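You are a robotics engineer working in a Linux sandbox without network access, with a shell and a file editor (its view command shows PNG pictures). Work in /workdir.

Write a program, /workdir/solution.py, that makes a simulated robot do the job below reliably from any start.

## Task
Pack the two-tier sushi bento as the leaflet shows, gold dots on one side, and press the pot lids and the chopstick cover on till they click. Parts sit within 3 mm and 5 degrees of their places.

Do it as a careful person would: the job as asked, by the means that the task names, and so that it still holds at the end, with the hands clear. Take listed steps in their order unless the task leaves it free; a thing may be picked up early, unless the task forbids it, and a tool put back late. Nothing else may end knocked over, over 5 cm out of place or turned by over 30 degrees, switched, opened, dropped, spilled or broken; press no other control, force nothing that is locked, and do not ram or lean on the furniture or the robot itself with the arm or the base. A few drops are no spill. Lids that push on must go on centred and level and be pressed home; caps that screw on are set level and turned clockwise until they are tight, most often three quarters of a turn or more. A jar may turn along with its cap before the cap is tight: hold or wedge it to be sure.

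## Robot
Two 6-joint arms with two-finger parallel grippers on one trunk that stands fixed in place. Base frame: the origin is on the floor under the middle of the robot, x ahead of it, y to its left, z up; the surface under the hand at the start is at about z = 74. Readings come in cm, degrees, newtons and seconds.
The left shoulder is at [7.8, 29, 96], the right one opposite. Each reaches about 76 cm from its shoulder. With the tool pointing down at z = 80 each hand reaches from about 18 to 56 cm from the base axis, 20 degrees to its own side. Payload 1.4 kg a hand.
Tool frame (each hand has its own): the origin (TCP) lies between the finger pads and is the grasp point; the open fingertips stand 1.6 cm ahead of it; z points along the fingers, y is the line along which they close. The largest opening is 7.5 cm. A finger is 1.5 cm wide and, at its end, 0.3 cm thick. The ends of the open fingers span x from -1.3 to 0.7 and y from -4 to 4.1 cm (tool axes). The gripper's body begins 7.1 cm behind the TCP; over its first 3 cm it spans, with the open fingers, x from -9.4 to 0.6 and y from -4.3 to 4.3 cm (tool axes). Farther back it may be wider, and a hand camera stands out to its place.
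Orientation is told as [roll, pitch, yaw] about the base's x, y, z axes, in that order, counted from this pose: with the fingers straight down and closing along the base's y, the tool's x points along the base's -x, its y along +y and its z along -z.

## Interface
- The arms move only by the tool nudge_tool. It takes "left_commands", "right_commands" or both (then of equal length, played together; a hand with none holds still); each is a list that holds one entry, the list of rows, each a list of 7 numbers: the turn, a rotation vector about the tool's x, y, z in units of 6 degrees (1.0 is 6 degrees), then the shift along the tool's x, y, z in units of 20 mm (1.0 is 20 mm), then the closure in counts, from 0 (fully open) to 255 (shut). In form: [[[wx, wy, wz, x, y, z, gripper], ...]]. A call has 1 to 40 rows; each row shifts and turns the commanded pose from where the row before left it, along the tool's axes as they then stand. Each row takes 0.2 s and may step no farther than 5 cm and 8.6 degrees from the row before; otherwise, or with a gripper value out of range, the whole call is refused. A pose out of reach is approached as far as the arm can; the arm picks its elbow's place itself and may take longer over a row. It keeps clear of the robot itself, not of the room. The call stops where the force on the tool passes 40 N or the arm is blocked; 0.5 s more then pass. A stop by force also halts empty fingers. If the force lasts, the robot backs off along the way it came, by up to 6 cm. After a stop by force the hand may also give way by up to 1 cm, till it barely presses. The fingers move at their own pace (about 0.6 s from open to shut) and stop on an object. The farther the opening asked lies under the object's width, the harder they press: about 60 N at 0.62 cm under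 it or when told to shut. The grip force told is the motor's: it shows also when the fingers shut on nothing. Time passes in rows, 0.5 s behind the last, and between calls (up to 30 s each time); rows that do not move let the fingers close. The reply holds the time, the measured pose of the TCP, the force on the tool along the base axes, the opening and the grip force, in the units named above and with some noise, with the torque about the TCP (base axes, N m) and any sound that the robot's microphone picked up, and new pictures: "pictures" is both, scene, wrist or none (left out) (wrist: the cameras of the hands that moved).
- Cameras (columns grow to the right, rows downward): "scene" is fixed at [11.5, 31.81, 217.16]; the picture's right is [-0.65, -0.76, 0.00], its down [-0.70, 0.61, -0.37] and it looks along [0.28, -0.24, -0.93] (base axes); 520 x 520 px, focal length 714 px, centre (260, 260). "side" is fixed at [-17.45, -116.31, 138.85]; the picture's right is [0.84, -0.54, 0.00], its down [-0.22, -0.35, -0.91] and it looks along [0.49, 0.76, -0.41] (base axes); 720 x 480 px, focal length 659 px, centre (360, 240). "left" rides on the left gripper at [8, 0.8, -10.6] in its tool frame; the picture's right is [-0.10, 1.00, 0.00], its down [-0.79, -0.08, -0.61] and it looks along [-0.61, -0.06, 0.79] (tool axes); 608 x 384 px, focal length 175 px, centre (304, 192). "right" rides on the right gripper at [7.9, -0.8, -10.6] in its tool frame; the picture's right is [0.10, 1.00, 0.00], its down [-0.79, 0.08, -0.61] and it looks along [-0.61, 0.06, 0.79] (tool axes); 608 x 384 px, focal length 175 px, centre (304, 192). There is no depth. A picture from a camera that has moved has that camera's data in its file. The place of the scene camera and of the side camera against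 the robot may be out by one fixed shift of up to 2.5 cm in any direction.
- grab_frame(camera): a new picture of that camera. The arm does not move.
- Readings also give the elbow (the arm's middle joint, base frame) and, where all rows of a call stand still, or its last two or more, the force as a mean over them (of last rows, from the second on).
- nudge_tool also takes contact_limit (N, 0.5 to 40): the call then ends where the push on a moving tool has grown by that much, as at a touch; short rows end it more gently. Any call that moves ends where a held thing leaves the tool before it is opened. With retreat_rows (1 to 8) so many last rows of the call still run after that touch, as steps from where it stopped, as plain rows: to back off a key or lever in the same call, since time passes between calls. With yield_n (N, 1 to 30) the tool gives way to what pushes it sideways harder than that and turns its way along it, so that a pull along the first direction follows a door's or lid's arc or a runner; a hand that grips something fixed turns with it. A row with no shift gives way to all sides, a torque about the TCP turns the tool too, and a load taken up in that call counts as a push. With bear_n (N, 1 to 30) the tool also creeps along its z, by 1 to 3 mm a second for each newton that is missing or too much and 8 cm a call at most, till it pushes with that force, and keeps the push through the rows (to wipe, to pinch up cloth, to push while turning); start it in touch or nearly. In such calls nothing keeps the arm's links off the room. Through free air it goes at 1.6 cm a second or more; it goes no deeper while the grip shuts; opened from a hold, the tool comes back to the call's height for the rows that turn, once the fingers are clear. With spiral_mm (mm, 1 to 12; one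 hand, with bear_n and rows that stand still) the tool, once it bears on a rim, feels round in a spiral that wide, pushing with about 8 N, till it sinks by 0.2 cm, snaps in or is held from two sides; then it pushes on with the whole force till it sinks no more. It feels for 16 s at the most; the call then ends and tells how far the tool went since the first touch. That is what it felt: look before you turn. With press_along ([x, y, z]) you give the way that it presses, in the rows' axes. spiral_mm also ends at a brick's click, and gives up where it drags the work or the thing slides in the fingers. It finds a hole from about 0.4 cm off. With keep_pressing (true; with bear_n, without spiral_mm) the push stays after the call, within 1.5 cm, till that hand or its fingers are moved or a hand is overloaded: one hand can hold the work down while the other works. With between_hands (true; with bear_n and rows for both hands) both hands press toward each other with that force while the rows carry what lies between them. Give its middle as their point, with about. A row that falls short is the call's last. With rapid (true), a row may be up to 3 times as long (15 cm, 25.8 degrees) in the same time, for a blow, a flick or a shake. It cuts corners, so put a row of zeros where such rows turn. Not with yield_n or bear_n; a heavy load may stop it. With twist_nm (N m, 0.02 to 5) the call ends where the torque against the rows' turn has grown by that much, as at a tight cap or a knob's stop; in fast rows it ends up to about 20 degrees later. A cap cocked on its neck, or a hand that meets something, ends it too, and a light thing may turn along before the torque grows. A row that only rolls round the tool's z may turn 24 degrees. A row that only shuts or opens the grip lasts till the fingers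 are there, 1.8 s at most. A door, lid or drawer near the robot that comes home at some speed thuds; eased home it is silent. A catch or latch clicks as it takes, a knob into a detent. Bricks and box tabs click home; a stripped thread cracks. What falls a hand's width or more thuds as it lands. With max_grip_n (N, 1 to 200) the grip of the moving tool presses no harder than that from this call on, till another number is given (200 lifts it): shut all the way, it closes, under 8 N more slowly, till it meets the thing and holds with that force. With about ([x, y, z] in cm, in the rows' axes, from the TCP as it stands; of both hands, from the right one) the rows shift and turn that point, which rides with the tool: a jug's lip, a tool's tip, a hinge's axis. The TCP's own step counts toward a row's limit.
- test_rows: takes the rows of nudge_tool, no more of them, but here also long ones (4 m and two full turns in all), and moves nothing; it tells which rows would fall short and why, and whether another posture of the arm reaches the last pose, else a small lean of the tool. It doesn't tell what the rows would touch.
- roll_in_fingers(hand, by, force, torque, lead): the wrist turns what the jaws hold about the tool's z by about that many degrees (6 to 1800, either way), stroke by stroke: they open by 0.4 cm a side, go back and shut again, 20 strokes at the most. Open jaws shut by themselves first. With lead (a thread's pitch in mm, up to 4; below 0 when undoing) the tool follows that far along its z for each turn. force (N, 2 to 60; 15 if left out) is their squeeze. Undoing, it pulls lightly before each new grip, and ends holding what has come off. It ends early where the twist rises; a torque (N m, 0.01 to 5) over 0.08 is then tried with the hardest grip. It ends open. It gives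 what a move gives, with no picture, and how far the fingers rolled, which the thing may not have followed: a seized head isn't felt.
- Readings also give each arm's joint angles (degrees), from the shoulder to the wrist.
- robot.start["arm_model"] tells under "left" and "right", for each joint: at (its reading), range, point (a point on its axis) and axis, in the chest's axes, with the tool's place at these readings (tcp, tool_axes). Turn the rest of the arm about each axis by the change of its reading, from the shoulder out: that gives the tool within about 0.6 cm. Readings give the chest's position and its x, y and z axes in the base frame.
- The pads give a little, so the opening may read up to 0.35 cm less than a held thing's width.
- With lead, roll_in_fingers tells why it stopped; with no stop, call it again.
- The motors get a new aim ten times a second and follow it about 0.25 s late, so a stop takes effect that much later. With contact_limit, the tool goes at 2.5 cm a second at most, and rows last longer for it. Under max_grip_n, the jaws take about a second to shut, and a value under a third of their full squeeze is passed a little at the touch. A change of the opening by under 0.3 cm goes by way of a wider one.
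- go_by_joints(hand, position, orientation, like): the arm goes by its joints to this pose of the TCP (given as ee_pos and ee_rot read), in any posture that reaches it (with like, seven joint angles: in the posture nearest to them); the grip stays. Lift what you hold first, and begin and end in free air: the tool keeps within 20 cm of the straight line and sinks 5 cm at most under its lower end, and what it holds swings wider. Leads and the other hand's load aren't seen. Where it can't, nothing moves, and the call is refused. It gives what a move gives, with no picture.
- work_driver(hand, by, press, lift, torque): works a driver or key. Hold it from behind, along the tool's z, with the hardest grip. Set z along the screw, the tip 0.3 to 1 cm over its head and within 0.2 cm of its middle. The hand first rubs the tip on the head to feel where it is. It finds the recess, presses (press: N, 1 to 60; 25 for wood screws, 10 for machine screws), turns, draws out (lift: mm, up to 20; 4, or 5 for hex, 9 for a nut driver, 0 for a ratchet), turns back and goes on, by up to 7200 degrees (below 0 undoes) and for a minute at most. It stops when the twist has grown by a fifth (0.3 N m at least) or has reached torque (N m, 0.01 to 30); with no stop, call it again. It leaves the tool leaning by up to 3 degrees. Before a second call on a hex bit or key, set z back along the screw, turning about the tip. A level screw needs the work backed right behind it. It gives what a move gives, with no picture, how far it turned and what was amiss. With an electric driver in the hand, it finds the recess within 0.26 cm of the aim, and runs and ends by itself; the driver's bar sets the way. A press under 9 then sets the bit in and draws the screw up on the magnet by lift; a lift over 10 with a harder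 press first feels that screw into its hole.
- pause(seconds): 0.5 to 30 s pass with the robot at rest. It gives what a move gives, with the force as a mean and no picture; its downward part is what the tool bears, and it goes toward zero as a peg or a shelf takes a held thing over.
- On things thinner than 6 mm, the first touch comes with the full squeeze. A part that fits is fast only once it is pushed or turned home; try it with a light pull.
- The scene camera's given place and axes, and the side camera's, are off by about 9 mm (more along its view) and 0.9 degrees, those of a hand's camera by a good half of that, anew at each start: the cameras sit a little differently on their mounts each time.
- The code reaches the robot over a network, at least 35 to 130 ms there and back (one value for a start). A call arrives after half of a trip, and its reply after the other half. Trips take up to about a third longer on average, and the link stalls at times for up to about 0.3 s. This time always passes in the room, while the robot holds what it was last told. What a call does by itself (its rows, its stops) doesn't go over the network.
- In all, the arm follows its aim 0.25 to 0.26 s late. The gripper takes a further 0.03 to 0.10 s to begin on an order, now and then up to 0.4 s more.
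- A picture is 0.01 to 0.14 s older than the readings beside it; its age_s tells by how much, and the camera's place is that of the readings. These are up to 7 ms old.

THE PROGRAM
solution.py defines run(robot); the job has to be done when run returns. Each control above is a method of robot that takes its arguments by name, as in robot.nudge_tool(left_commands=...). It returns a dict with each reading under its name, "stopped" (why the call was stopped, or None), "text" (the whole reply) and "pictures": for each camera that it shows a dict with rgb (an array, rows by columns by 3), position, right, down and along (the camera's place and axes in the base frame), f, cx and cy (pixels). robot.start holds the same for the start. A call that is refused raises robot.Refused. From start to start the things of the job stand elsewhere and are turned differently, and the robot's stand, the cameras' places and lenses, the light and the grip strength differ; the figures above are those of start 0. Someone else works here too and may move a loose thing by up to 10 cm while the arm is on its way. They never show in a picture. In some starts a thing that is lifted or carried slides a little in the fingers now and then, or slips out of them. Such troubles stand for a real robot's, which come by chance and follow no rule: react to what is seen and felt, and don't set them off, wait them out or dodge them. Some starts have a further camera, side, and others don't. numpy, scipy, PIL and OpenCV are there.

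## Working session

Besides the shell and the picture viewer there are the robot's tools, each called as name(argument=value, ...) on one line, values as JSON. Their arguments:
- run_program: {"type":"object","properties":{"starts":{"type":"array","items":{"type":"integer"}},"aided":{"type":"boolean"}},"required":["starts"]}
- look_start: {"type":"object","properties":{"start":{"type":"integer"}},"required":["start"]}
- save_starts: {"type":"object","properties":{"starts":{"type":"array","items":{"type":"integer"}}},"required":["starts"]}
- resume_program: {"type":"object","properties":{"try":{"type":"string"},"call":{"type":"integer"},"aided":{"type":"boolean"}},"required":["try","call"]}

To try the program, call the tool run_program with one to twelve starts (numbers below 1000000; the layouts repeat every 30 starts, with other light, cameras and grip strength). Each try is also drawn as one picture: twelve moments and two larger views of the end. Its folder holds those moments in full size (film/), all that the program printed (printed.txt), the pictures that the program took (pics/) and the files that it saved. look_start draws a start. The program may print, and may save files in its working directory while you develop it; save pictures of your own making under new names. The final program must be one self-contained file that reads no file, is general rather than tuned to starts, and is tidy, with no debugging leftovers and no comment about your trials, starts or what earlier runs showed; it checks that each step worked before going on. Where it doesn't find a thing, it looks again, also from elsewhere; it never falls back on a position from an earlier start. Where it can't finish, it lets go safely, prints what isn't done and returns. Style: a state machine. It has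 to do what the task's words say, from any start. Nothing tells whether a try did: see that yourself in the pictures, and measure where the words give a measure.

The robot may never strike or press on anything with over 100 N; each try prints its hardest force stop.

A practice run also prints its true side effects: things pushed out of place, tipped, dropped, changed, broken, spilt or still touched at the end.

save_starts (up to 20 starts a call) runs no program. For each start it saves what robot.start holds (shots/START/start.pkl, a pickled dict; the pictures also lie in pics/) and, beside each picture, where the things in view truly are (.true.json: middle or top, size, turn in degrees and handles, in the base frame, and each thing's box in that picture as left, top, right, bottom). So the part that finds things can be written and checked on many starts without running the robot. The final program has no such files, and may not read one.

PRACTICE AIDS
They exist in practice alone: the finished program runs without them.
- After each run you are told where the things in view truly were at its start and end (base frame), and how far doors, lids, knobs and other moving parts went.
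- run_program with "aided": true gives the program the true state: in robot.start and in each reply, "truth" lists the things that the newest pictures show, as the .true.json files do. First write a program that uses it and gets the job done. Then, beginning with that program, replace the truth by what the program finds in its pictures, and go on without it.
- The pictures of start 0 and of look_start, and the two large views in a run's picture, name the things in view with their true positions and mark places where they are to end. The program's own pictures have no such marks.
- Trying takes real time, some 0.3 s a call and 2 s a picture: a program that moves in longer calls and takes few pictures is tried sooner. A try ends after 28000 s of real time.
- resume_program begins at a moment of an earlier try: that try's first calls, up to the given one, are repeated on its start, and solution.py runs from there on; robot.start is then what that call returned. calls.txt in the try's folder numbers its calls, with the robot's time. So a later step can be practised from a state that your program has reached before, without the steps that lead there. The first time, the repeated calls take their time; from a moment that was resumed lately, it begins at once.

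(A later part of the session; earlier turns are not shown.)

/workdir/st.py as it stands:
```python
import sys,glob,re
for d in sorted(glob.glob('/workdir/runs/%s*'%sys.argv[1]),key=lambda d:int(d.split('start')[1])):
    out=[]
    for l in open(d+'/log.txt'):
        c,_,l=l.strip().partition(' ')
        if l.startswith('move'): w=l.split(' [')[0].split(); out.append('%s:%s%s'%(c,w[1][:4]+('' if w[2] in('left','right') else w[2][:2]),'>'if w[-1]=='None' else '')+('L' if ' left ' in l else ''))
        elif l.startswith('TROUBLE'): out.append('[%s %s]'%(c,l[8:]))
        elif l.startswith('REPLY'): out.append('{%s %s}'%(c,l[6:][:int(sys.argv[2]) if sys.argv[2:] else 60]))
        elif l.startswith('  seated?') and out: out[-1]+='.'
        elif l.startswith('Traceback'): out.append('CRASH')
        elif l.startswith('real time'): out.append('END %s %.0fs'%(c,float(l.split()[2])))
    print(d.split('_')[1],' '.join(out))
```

```bash
cd /workdir; python3 st.py 016; for r in 0 6; do echo == $r; awk '/move chilli/{f=1} f' runs/016_start$r/log.txt | grep -E "chilli|seated|TROUBLE|flat" | grep -v STATE | cut -c1-150 | head -34 | tail -24; done
```

```text
start0 42:redti. 93:chilpo. [150 the chilli pot is not where it was] [169 the chilli pot is not where it was] [191 the chilli pot is not where it was] END 192 713s
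start3 42:redti. 93:chilpo. 145:chilpo [149 the right hand is held back] [160 the chilli pot is out of reach] [167 the chilli pot is out of reach] END 168 672s
start5 42:redti. 103:chilpo... [174 the right hand is held back]...... [257 the right hand is held back]. [289 the right hand is held back] END 290 738s
start6 46:redti. 89:chilpo. 134:chilpo [154 the fingers missed the chilli pot] 162:chilpo [187 the fingers missed the chilli pot] 195:chilpo [213 the fingers missed the chilli pot] END 217 699s
start10 44:redti. 99:chilpo. [132 the right hand is held back].......... [235 the right hand is held back]........... [335 the right hand is held back] END 336 802s
start19 44:redti. 89:chilpo.............. [215 the chilli pot does not go in].............. [333 the chilli pot does not go in].............. [446 the chilli pot does not go in] END 447 978s
== 0
 115     match chilli pot 24 0.54 chi 6 blur 3.6 [-0.2  -0.01 -0.54 -0.11  1.54  0.41]
 115   snap 33 ['chilli pot'] [True]
 115     TRUTH chilli pot [ 0.01 -0.19 -0.33] yaw 0.0 lean 1.7/0
 118     match chilli pot 25 0.72 chi 0 blur 1.5 [-0.01 -0.01 -0.03  0.31  0.46  0.  ]
 118   snap 34 ['chilli pot', 'red tier'] [True, True]
 118     TRUTH chilli pot [ 0.02 -0.   -0.62] yaw 0.0 lean 1.1/1 rel [-0.08 -0.07 -0.61]
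 124     match chilli pot 25 0.40 chi 0 blur 1.4 [-0.    0.02 -0.03  0.09  0.63  0.1 ]
 124     match chilli pot 26 0.38 chi 0 blur 5.7 [-0.02  0.03 -0.05  0.15  1.52  0.18]
 124     match chilli pot 25 0.21 chi 2 blur 20.6 [  0.53  -1.16   0.77 -15.74  -6.86   2.02]
 124   snap 35 ['chilli pot', 'red tier'] [False, True]
 124     TRUTH chilli pot [-0.05 -0.   -0.68] yaw -0.0 lean 0.2/2 rel [-0.18 -0.1  -0.67]
 129     match chilli pot 25 0.52 chi 0 blur 1.6 [ 0.    0.02 -0.04  0.09  0.75  0.1 ]
 129   snap 36 ['chilli pot', 'red tier'] [True, True]
 129     TRUTH chilli pot [-0.    0.03 -0.7 ] yaw -0.0 lean 0.9/2 rel [-0.04 -0.03 -0.69]
 143     match chilli pot 11 0.21 chi 0 blur 1.4 [ 0.   -0.    0.   -0.08  0.    0.02]
 143   snap 37 ['chilli pot', 'red tier'] [None, True]
 143     TRUTH chilli pot [ 0.04 -0.   -0.79] yaw -0.0 lean 0.3/2 rel [-0.   -0.08 -0.79]
 143   seated? [0. 0.] [ 0.03 -0.01 -0.67  0.07 -0.19 -0.  ]
 148     match chilli pot 24 0.21 chi 4 blur 1.8 [ 0.2   0.17  0.24 -0.67  1.27 -0.18]
 148     match chilli pot 24 0.22 chi 4 blur 1.8 [ 0.21  0.17  0.24 -0.69  1.34 -0.16]
 148     match chilli pot 25 0.22 chi 2 blur 4.0 [ 0.33  0.28  0.29 -0.62  0.5  -0.32]
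 148     match chilli pot 8 1.00 chi 12 blur 12.0 [ 4.66 -1.18  0.36  4.75  9.35 -5.65]
 148     match chilli pot 10 0.70 chi 2 blur 31.3 [  5.12  -1.06   0.04   4.28   3.86 -14.17]
 148   snap 38 ['red tier', 'chilli pot'] [True, False]
== 6
 105     match chilli pot 17 1.00 chi 0 blur 2.3 [ 0.03 -0.   -0.01 -0.22 -0.22 -0.1 ]
 105   snap 35 ['chilli pot'] [True]
 105     TRUTH chilli pot [ 0.29 -0.49  0.01] yaw -0.0 lean 0.4/1
 108     match chilli pot 17 0.11 chi 0 blur 1.5 [-0.    0.   -0.    0.02 -0.01 -0.01]
 108     match chilli pot 31 0.23 chi 20 blur 6.4 [-0.35 -1.66 -0.17 -6.37 -0.95 -0.98]
 108     match chilli pot 66 0.22 chi 9 blur 23.2 [ -4.    -1.48   0.85  -7.9  -11.69   1.56]
 108   snap 36 ['chilli pot', 'red tier'] [False, True]
 108     TRUTH chilli pot [-0.05 -0.23 -0.02] yaw -0.0 lean 0.4/1 rel [ 0.1  -0.01 -0.03]
 114     match chilli pot 17 0.09 chi 0 blur 1.6 [-0.    0.   -0.    0.03 -0.01 -0.01]
 114     match chilli pot 17 0.09 chi 0 blur 6.4 [-0.01  0.02  0.    0.14 -0.06 -0.07]
 114     match chilli pot 48 0.29 chi 7 blur 23.2 [ -3.04  -2.19  -0.05  -4.76  -8.25 -13.73]
 114   snap 37 ['chilli pot', 'red tier'] [False, True]
 114     TRUTH chilli pot [-0.02 -0.21 -0.01] yaw -0.0 lean 0.3/1 rel [ 0.14  0.03 -0.01]
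 121     match chilli pot 17 0.07 chi 0 blur 1.8 [-0.01  0.01 -0.    0.05 -0.01  0.  ]
 121     match chilli pot 17 0.07 chi 0 blur 6.4 [-0.02  0.02  0.    0.2  -0.04 -0.06]
 121     match chilli pot 19 0.11 chi 6 blur 23.3 [-1.96 -3.06 -0.21  7.42 -5.86  5.11]
 121   snap 38 ['chilli pot', 'red tier'] [False, True]
 121     TRUTH chilli pot [-0.09 -0.31 -0.04] yaw 0.0 lean 0.4/0 rel [ 0.1  -0.05 -0.06]
 127     match chilli pot 17 0.06 chi 0 blur 2.0 [-0.01  0.02  0.    0.01 -0.01  0.01]
 127     match chilli pot 17 0.06 chi 0 blur 6.5 [-0.02  0.03  0.    0.08 -0.03  0.01]
 127     match chilli pot 0 0.00 chi 9 blur 23.3 [ -0.89  -3.42  -2.53  -1.62  -7.03 -15.06]
 127   snap 39 ['chilli pot', 'red tier'] [False, True]
 127     TRUTH chilli pot [-0.06 -0.28 -0.03] yaw -0.0 lean 0.1/0 rel [ 0.16 -0.02 -0.05]
 127   seated? [0. 0.] [ 0.02 -0.16 -0.05 -0.26 -0.06 -0.  ]
```

```bash
cd /workdir && ls && wc -l m/*.py && cat m/a_geometry.py m/b_parts.py
```

```text
acc.py
bak
build.py
col1.py
col2.py
dev.py
e1.py
e2.py
e3.py
ed.py
feas.py
feas2.py
fing.py
fit0.py
fit1.py
fit2.py
hand1.py
hyst.py
kin0.py
kin1.py
kin2.py
kin3.py
leaf.py
leaf2.py
leaf3.py
leaf4.py
leaf5.py
leaf6.py
leaf7.py
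leaf8.py
lib.py
m
meas0.py
meas1.py
meas1b.py
meas2.py
meas3.py
meas4.py
meas5.py
meas6.py
pics
q1.py
q2.py
q3.py
q4.py
q5.py
q6.py
rep.py
rp.py
runs
sc1.py
shots
solution.py
src
st.py
start0
sv.py
t1.py
tl.py
util.py
v
x_skip.py
  240 m/a_geometry.py
  181 m/b_parts.py
  284 m/c_vision.py
  256 m/d_world.py
  136 m/e_arm.py
   90 m/f_sight.py
  294 m/g_space.py
  370 m/h_task.py
 1851 total
"""Packs the two-tier sushi bento as the leaflet shows.

The program keeps a model of the table: every part has a pose with an uncertainty, and so have the
arms' joint errors and the cameras' mounts. Each picture corrects that model through the outlines of
the parts. A state machine takes the leaflet's steps in order; for each one it looks, plans a grasp,
carries the part, aligns it by sight, sets it in and checks the result.

Lengths are in cm and angles in degrees, but for rotation vectors, which are in radians.
"""
import copy
import math
from collections import namedtuple
from enum import Enum, auto
from functools import lru_cache
from itertools import product

import cv2
import numpy as np
from scipy.spatial import ConvexHull
from scipy.spatial.transform import Rotation

TABLE = 74.0
DEG = math.pi / 180
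UP = np.array([0.0, 0.0, 1.0])


# ---------------------------------------------------------------------------------------- poses

def shift(x=0.0, y=0.0, z=0.0):
    pose = np.eye(4)
    pose[:3, 3] = x, y, z
    return pose


def turn(axis, degrees):
    """The pose that turns about 'x', 'y' or 'z'; an array of angles gives an array of poses."""
    angle = np.radians(degrees)
    i, j = {'x': (1, 2), 'y': (2, 0), 'z': (0, 1)}[axis]
    pose = np.tile(np.eye(4), np.shape(angle) + (1, 1))
    pose[..., i, i] = pose[..., j, j] = np.cos(angle)
    pose[..., j, i] = np.sin(angle)
    pose[..., i, j] = -np.sin(angle)
    return pose


def upright(x, y, z, yaw=0.0):
    return shift(x, y, z) @ turn('z', yaw)


def pose_of(step):
    """The pose of a step: a shift followed by a rotation vector."""
    pose = shift(*step[:3])
    pose[:3, :3] = cv2.Rodrigues(np.array(step[3:], float))[0]
    return pose


def step_of(pose):
    return np.r_[pose[:3, 3], Rotation.from_matrix(pose[:3, :3]).as_rotvec()]


def inverse(pose):
    result = np.zeros_like(pose)
    result[..., :3, :3] = np.swapaxes(pose[..., :3, :3], -1, -2)
    result[..., :3, 3:] = -result[..., :3, :3] @ pose[..., :3, 3:]
    result[..., 3, 3] = 1
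    return result


def place(pose, points):
    """Points given in the pose's frame, in the frame that the pose is given in."""
    return points @ np.swapaxes(pose[..., :3, :3], -1, -2) + pose[..., None, :3, 3]


def adjoint(pose):
    """Carries a small step from the pose's own axes to the outer ones."""
    result = np.zeros((6, 6))
    result[:3, :3] = result[3:, 3:] = pose[:3, :3]
    result[:3, 3:] = np.cross(pose[:3, 3], pose[:3, :3].T).T
    return result


def yaw_of(pose):
    return math.degrees(math.atan2(pose[1, 0] - pose[0, 1], pose[0, 0] + pose[1, 1]))


def lean_of(pose):
    return math.degrees(math.acos(np.clip(pose[2, 2], -1, 1)))


def wrap(angle, period=360):
    return (angle + period / 2) % period - period / 2


def norm(vectors):
    return np.linalg.norm(vectors, axis=-1)


def spread(along, up, lean, yaw):
    """Standard deviations of a pose: sideways, upward, in lean and in yaw."""
    return np.array([along, along, up, lean * DEG, lean * DEG, yaw * DEG])


# ----------------------------------------------------------------------------------- kinematics

DOWN = turn('y', 180)
SHOULDER_OUT, SHOULDER_HEIGHT = 2.0, 96.0
UPPER_ARM, FOREARM, WRIST = 26.4, 25.224, 7.39
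HAND = np.array([4.4, 0.0, 16.64])
JOINT_LOW, JOINT_HIGH = np.array([-110, -60, 5, -72, -86, -117]), np.array([110, 116, 150, 100.5, 86, 117])
JOINT_SPARE = np.array([0, 2, 9, 2, 5, 5])


def forward(foot, q):
    """The tool's pose at joint angles q, and the step that a turn of each joint gives."""
    links = [(shift(*foot, SHOULDER_HEIGHT), 'z', q[0]), (shift(SHOULDER_OUT), 'y', q[1]),
             (shift(z=UPPER_ARM), 'y', q[2]), (shift(z=FOREARM), 'y', q[3]),
             (shift(z=WRIST) @ DOWN, 'x', q[4]), (np.eye(4), 'z', q[5])]
    pose, twists = np.eye(4), []
    for link, axis, angle in links:
        pose = pose @ link @ turn(axis, angle)
        direction = pose[:3, 'xyz'.index(axis)]
        twists.append(np.r_[np.cross(pose[:3, 3], direction), direction])
    return pose @ DOWN @ shift(*HAND), np.array(twists).T


def backward(foot, pose):
    """The joint angles for a pose of the tool, or for an array of poses; out of reach, the elbow is straight."""
    wrist = pose[..., :3, 3] - pose[..., :3, :3] @ HAND
    dx, dy = wrist[..., 0] - foot[0], wrist[..., 1] - foot[1]
    azimuth = np.degrees(np.arctan2(dy, dx))
    local = turn('z', -azimuth) @ pose
    tilt = np.degrees(np.arctan2(local[..., 0, 2], -local[..., 2, 2]))
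    side = np.degrees(np.arcsin(np.clip(local[..., 1, 2], -1, 1)))
    rest = turn('x', -side) @ turn('y', tilt) @ local @ DOWN
    spin = np.degrees(np.arctan2(rest[..., 1, 0], rest[..., 0, 0]))
    out = np.hypot(dx, dy) - SHOULDER_OUT - WRIST * np.sin(tilt * DEG)
    up = wrist[..., 2] - SHOULDER_HEIGHT + WRIST * np.cos(tilt * DEG)
    elbow = np.arccos(np.clip((out ** 2 + up ** 2 - UPPER_ARM ** 2 - FOREARM ** 2) / (2 * UPPER_ARM * FOREARM), -1, 1))
    shoulder = np.arctan2(out, up) - np.arctan2(FOREARM * np.sin(elbow), UPPER_ARM + FOREARM * np.cos(elbow))
    return np.stack([azimuth, shoulder / DEG, elbow / DEG, 180 - tilt - (shoulder + elbow) / DEG, side, spin], -1)


def within_range(q):
    return np.clip(q, JOINT_LOW + JOINT_SPARE / 2, JOINT_HIGH - JOINT_SPARE / 2)


def strain(q):
    """How awkward joint angles are: infinite near their limits."""
    cost = (np.maximum(50 - q[..., 2], 0) / 30) ** 2 + (q[..., 4] / 45) ** 2 + (q[..., 5] / 110) ** 4
    return np.where(((q > JOINT_LOW + JOINT_SPARE) & (q < JOINT_HIGH - JOINT_SPARE)).all(-1), cost, np.inf)


# --------------------------------------------------------------------------------------- solids

class Solid:
    """The convex hull of some points."""

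    def __init__(self, points):
        hull = ConvexHull(points)
        self.points = hull.points[hull.vertices]
        self.centre = self.points.mean(0)
        self.planes = np.unique(hull.equations.round(5) + 0.0, axis=0)
        edges = [(np.delete(corners, k), face, other)
                 for face, corners in enumerate(hull.simplices) for k, other in enumerate(hull.neighbors[face])
                 if face < other and hull.equations[face, :3] @ hull.equations[other, :3] < 0.99999]
        self.edges = np.array([hull.points[ends] for ends, _, _ in edges])
        self.sides = np.array([hull.equations[[face, other]] for _, face, other in edges])

    def silhouette(self, eye):
        facing = self.sides[..., :3] @ eye + self.sides[..., 3] > 0
        return self.edges[facing[:, 0] != facing[:, 1]]

    def hides(self, eye, points, margin):
        """Which of the points it covers, seen from the eye."""
        start = self.planes[:, :3] @ eye + self.planes[:, 3] - margin
        slope = (points - eye) @ self.planes[:, :3].T
        crossing = -start / np.where(np.abs(slope) < 1e-9, 1e-9, slope)
        enter = np.where(slope < 0, crossing, 0).max(1)
        return enter < np.where(slope < 0, 1, crossing).min(1).clip(max=1)


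class Body:
    """Several solids as one, with points along their edges."""

    def __init__(self, solids):
        edges = np.vstack([solid.edges for solid in solids])
        points = np.vstack([np.linspace(a, b, 2 + int(norm(b - a) / 0.4)) for a, b in edges])
        self.points = points[np.unique((points / 0.15).round(), axis=0, return_index=True)[1]]
        self.corners = np.vstack([solid.points for solid in solids])
        self.planes = np.vstack([solid.planes for solid in solids])
        self.starts = np.cumsum([0] + [len(solid.planes) for solid in solids[:-1]])
        self.low, self.high = self.corners.min(0), self.corners.max(0)

    def distance(self, points, reach):
        """The distance of the nearest point, up to reach; below zero inside."""
        near = points[((points > self.low - reach) & (points < self.high + reach)).all(1)]
        if not len(near):
            return reach
        sides = near @ self.planes[:, :3].T + self.planes[:, 3]
        return min(reach, np.maximum.reduceat(sides, self.starts, axis=1).min())

    def gap(self, other, relative, reach):
        """The gap, up to reach, to another body that has this pose in the body's frame."""
        corners = place(relative, other.corners)
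        if (corners.min(0) > self.high + reach).any() or (corners.max(0) < self.low - reach).any():
            return reach
        return min(self.distance(place(relative, other.points), reach),
                   other.distance(place(inverse(relative), self.points), reach))


def rectangle(length, width, x=0.0, y=0.0):
    return np.array([[-1, -1], [1, -1], [1, 1], [-1, 1]]) * [length / 2, width / 2] + [x, y]


def circle(radius, x=0.0, y=0.0, corners=24):
    angle = np.arange(corners) * 2 * math.pi / corners
    return np.c_[np.cos(angle), np.sin(angle)] * radius * (1 + 3.3 / corners ** 2) + [x, y]


def rounded(polygon, radius, corners=16):
    """A convex polygon grown by a radius."""
    points = (np.asarray(polygon)[:, None] + circle(radius, corners=corners)).reshape(-1, 2)
    return points[ConvexHull(points).vertices]


def layers(*levels):
    """The solid through outlines at several heights."""
    return Solid(np.vstack([np.c_[outline, np.full(len(outline), z)] for outline, z in levels]))


def prism(outline, bottom, top):
    return layers((outline, bottom), (outline, top))


def box(xs, ys, zs):
    return Solid(np.array([[x, y, z] for x in xs for y in ys for z in zs], float))


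def moved(solid, pose):
    return Solid(place(pose, solid.points))


# ---------------------------------------------------------------------------------------- parts

# An outline is a solid whose silhouette shows these colours inside, between two heights; a picture's
# edges may lie off it by about so many pixels. With facing, it shows to that side only.
Outline = namedtuple('Outline', 'solid colours low high bias facing', defaults=(-99, 99, 0.2, None))
# A patch is a piece of a part's ground plan, less a hole, that shows these colours at these
# heights (or, if not wanted, does not).
Patch = namedtuple('Patch', 'colours heights area hole wanted', defaults=(None, True))
# A mark is some points that show these colours, unless the part is turned round; they face this way.
Mark = namedtuple('Mark', 'colours points facing')
# A grip is the point between the fingertips, the heading of the hand (across the line along which
# it closes), the part's width there and how unwelcome the grip is.
Grip = namedtuple('Grip', 'point heading width cost', defaults=(0.0,))


class Kind:
    """What a part looks like and how it is held. Its origin is the middle of its underside; period is
    the turn that leaves it as it was, 0 for a round part; squeeze is the grip force for it."""

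    def __init__(self, name, period, blocks, outlines, patches, grips=(), squeeze=15, mark=None):
        self.name, self.period, self.blocks, self.outlines, self.patches = name, period, blocks, outlines, patches
        self.grips, self.squeeze, self.mark = grips, squeeze, mark
        self.body = Body(blocks)
        self.hull = Body([Solid(self.body.corners)])
        self.plan = self.body.corners[ConvexHull(self.body.corners[:, :2]).vertices, :2]
        self.radius, self.height = norm(self.plan).max(), self.body.high[2]
        self.large = self.radius > 9 and np.ptp(self.plan[:, 1]) > 3
        self.turns = turn('z', np.arange(0, 360, period or 15))


def nearest_turn(period, seat, pose):
    """The seat, turned by whole periods to be as near as may be to the pose."""
    angle = yaw_of(inverse(seat) @ pose)
    return seat @ turn('z', angle - wrap(angle, period) if period else angle)


BLACK, RED, WOOD = ('black', 'glare'), ('red', 'pink'), ('table', 'bamboo', 'rice')
RICE, WRAP = ('rice', 'cream', 'bamboo', 'white'), ('cream', 'rice', 'bamboo', 'carrot', 'avocado')
TIER_PLAN = rounded(rectangle(19.8, 13.3), 0.1, 8)
WALL, FLOOR, FOOT, TIER_HEIGHT = 0.25, 0.4, 0.6, 4.2
SLOT_X, CELL_X, ROW_Y = 3.25, 6.5, 2.8
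PLATE_TOP, CRADLE_BED, CRADLE_Y = 0.9, 1.3, 1.15


def plain(colours, plan, heights):
    """The patches of a part of one colour."""
    return [Patch(colours, heights, plan), Patch(colours, heights, rounded(plan, 1.2), rounded(plan, 0.2), False)]


def tier_kind(name, colours, base, slots):
    top, middle = base + TIER_HEIGHT, base + TIER_HEIGHT / 2 + 0.05
    blocks = [prism(rectangle(20, WALL, y=side * (6.75 - WALL / 2)), base, top) for side in (-1, 1)]
    blocks += [prism(rectangle(WALL, 13.5, x=side * (10 - WALL / 2)), base, top) for side in (-1, 1)]
    blocks.append(prism(rectangle(19.3, 12.8), 0, base + FLOOR))
    blocks += [prism(rectangle(0.9, 0.6, x, y), base, base + 3.2) for x in slots for y in (-6.25, 6.25)]
    side = shift(0, -6.75, middle) @ turn('x', 90)
    outlines = [Outline(prism(TIER_PLAN, base, top), colours, top - 0.1),
                Outline(moved(prism(circle(0.87), 0, 0.06), side), ('gold',), facing=side[:3, 2])]
    if colours is RED:
        outlines.append(Outline(prism(rounded(rectangle(19.5, 13.0), 0.15, 8), base, top), RED, high=base + 0.1, bias=1.0))
    grips = [Grip((x, y, top - 1.0), heading, WALL, 0.08 * x * x)
             for x in (0, -2, 2, -5, 5, -7, 7) for y in (-6.62, 6.62) for heading in (0, 180)]
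    grips += [Grip((x, y, top - 1.0), heading, WALL, 0.5 + 0.08 * y * y)
              for x in (-9.87, 9.87) for y in (0, -2, 2, -4, 4) for heading in (90, 270)]
    dot = Mark(('gold',), place(side, np.c_[circle(0.4, corners=8), np.zeros(8)]), side[:3, 2])
    return Kind(name, 360, blocks, outlines, plain(colours, TIER_PLAN, (base, top)), grips, 45, dot)


def lid_kind():
    plate = prism(TIER_PLAN, FOOT, PLATE_TOP)
    blocks = [plate, prism(rectangle(19.3, 12.8), 0, FOOT)]
    for side in (-1, 1):
        blocks.append(prism(rectangle(0.3, 4.0, x=side * 8.9), PLATE_TOP, 2.5))
        blocks += [prism(rectangle(1.4, width, side * 6.0, y), PLATE_TOP, 2.5)
                   for y, width in ((-1.85, 0.3), (0, 1.2), (1.85, 0.3))]
    grips = [Grip((6.0, 0, 2.2), heading, 4.0) for heading in (0, 180)]
    grips += [Grip((8.9, 0, 2.2), heading, 0.3, 0.5) for heading in (90, 270)]
    return Kind('lid', 180, blocks, [Outline(plate, BLACK, PLATE_TOP - 0.1)], plain(BLACK, TIER_PLAN, (PLATE_TOP,)),
                grips, 45)


def cover_kind():
    plan = rectangle(19, 4.7)
    body = prism(plan, 0, 1.8)
    grips = [Grip((x, 0, 1.5), 0, 4.7, 0.08 * x * x) for x in (0, -2, 2, -4, 4, -6, 6)]
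    outlines = [Outline(body, RED, 1.7), Outline(body, RED, high=0.1, bias=0.7)]
    return Kind('chopstick cover', 180, [body], outlines, plain(RED, plan, (0, 1.8)), grips, 25)


def divider_kind():
    plan = rectangle(12.5, 0.3)
    body = prism(plan, 0, 3.1)
    patches = [Patch(('green',), (1.3, 2.7), plan)]
    grips = [Grip((x, 0, 2.4), 0, 0.3, 0.08 * x * x) for x in (0, -2, 2, -4, 4)]
    return Kind('divider', 180, [body], [Outline(body, ('green',))], patches, grips, 20)


def maki_kind(filling):
    outlines = [Outline(prism(circle(1.71), 2.64, 2.65), RICE), Outline(prism(circle(1.8), 0, 2.6), ('nori',), high=2.4)]
    patches = [Patch((filling,), (2.6,), circle(0.45)), Patch(RICE, (2.6,), circle(1.5), circle(0.95))]
    return Kind(filling + ' maki', 0, [prism(circle(1.8, corners=12), 0, 2.6)], outlines, patches,
                [Grip((0, 0, 1.8), 0, 3.6)], 8)


def roll_kind():
    section = circle(1, corners=16) * [1.7, 1.5]
    levels = [(section * scale, side * y) for side in (-1, 1) for y, scale in ((4.2, 1), (4.5, 0.8))]
    body = moved(layers(*levels), shift(z=1.5) @ turn('x', 90))
    grips = [Grip((0, y, 1.6), 90, 3.4, 0.15 * y * y) for y in (0, -1.5, 1.5, -3, 3)]
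    return Kind('rice paper roll', 180, [body], [Outline(body, WRAP)], plain(WRAP, rectangle(3.0, 8.6), (1.8,)), grips, 8)


def ball_kind():
    corners = [[-1.6, -1.5], [1.6, -1.5], [0, 1.5]]
    plan, face, band = rounded(corners, 0.9), rounded(corners, 0.65), rectangle(1.8, 2.0, y=-1.4)
    body = layers((face, 0), (plan, 0.3), (plan, 2.3), (face, 2.6))
    outlines = [Outline(body, ('rice', 'cream'), 0.5), Outline(prism(band, 2.6, 2.62), ('nori', 'black'))]
    patches = [Patch(RICE, (2.6,), face, rounded(band, 0.2)), Patch(('nori', 'black'), (2.6,), rectangle(1.4, 1.5, y=-1.3))]
    grips = [Grip((0, 0, 1.8), heading, 4.8) for heading in (0, 180)]
    grips += [Grip((side * 0.35, -0.84, 1.8), side * 62 + half, 4.65, 0.5) for side in (-1, 1) for half in (0, 180)]
    return Kind('rice ball', 360, [prism(rounded(corners, 0.9, 8), 0, 2.6)], outlines, patches, grips, 8)


def chopstick_kind():
    plan = np.array([[-8.5, -0.3], [5.6, -0.3], [8.5, -0.13], [8.5, 0.13], [5.6, 0.3], [-8.5, 0.3]])
    grips = [Grip((x - 0.5, 0, 0.95), heading, 0.6, 0.08 * x * x) for x in (0, -2, 2) for heading in (0, 180)]
    butt = Mark(WOOD, np.array([[x, y, 0.6] for x in (-8.1, -7.8) for y in (-0.24, 0.24)]), UP)
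    return Kind('chopstick', 360, [prism(plan, 0, 0.6)], [Outline(prism(plan, 0.59, 0.6), WOOD)],
                plain(WOOD, plan, (0.6,)), grips, 20, butt)


def round_kind(name, colours, radius, height, grip_height):
    body = prism(circle(radius), 0, height)
    return Kind(name, 0, [prism(circle(radius, corners=12), 0, height)], [Outline(body, colours, 0.5)],
                plain(colours, circle(radius), (height,)), [Grip((0, 0, grip_height), 0, 2 * radius)])


def leaflet_kind():
    """The leaflet leans back on a prop; only its margins are plain white."""
    def strip(colours, length, width, x, up, wanted=True):
        return Patch(colours, (max(up, 0) * 0.866,), rectangle(length, width, x, up * 0.5 - 7.5), None, wanted)

    body = Solid(np.array([[x, y, z] for x in (-21.3, 21.3) for y, z in ((-7.5, 0), (7.5, 26.5), (9, 0))]))
    patches = [strip(('white',), 41, 0.5, 0, up) for up in (0.8, 29.2)] + [strip(('white',), 41, 1.0, 0, -2.5, False)]
    patches += [strip(('white',), 1.5, 2.0, x, 4, False) for x in (-23, 23)]
    return Kind('leaflet', 360, [body], [], patches)


BLACK_TIER = tier_kind('black tier', BLACK, 0, (-SLOT_X, SLOT_X))
RED_TIER = tier_kind('red tier', RED, FOOT, (SLOT_X,))
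LID, COVER, DIVIDER, CHOPSTICK, LEAFLET = lid_kind(), cover_kind(), divider_kind(), chopstick_kind(), leaflet_kind()
MAKI = {filling: maki_kind(filling) for filling in ('carrot', 'avocado', 'cabbage')}
ROLL, BALL = roll_kind(), ball_kind()
CHILLI_POT = round_kind('chilli pot', RED, 1.68, 2.2, 1.9)
PEANUT_POT = round_kind('peanut pot', ('gold',), 1.68, 2.2, 1.9)
POT_LID = round_kind('pot lid', ('white',), 1.95, 1.1, 1.3)


# ------------------------------------------------------------------------------------- the hand

WIDEST, PINCH = 7.5, 0.6
# The edges of a finger as its camera sees them, with y counted outward from the gripping face.
FINGER_BACK = np.array([[0.6, 0.26, 1.62], [0.61, 0.75, -1.19], [0.62, 2.2, -4.66]])
FINGER_FACE = np.array([[0.05, 0.02, 1.52], [-0.52, 0.04, 1.52], [-1.75, 0.02, 0.08], [-4.48, 0.21, -2.88]])


@lru_cache(maxsize=None)
def hand_body(opening):
    """The fingers, the gripper, the wrist and the camera, in the tool's frame."""
    sections = [(-0.55, 0.27, 1.6), (-2.9, 0.75, -1.2), (-6.0, 2.2, -4.7), (-8.0, 2.6, -7.0)]
    blocks = []
    for side in (-1, 1):
        levels = [(rectangle(0.6 - x, thick, (0.6 + x) / 2, side * (opening + thick) / 2), z) for x, thick, z in sections]
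        blocks += [layers(*levels[:2]), layers(*levels[1:])]
    half = max(4.3, opening / 2 + 2.6)
    blocks += [box((-9.4, 0.9), (-half, half), (-10.1, -6.9)), prism(circle(3.5, -4.4, corners=6), -17, -10),
               prism(circle(6.5, -4.4, corners=6), -27, -16),
               layers((rectangle(1.6, 4.0, 8.4), -9.9), (rectangle(3.6, 4.0, 8.8), -11.3), (rectangle(11, 4.0, 4.5), -13.6))]
    return Body(blocks)
```

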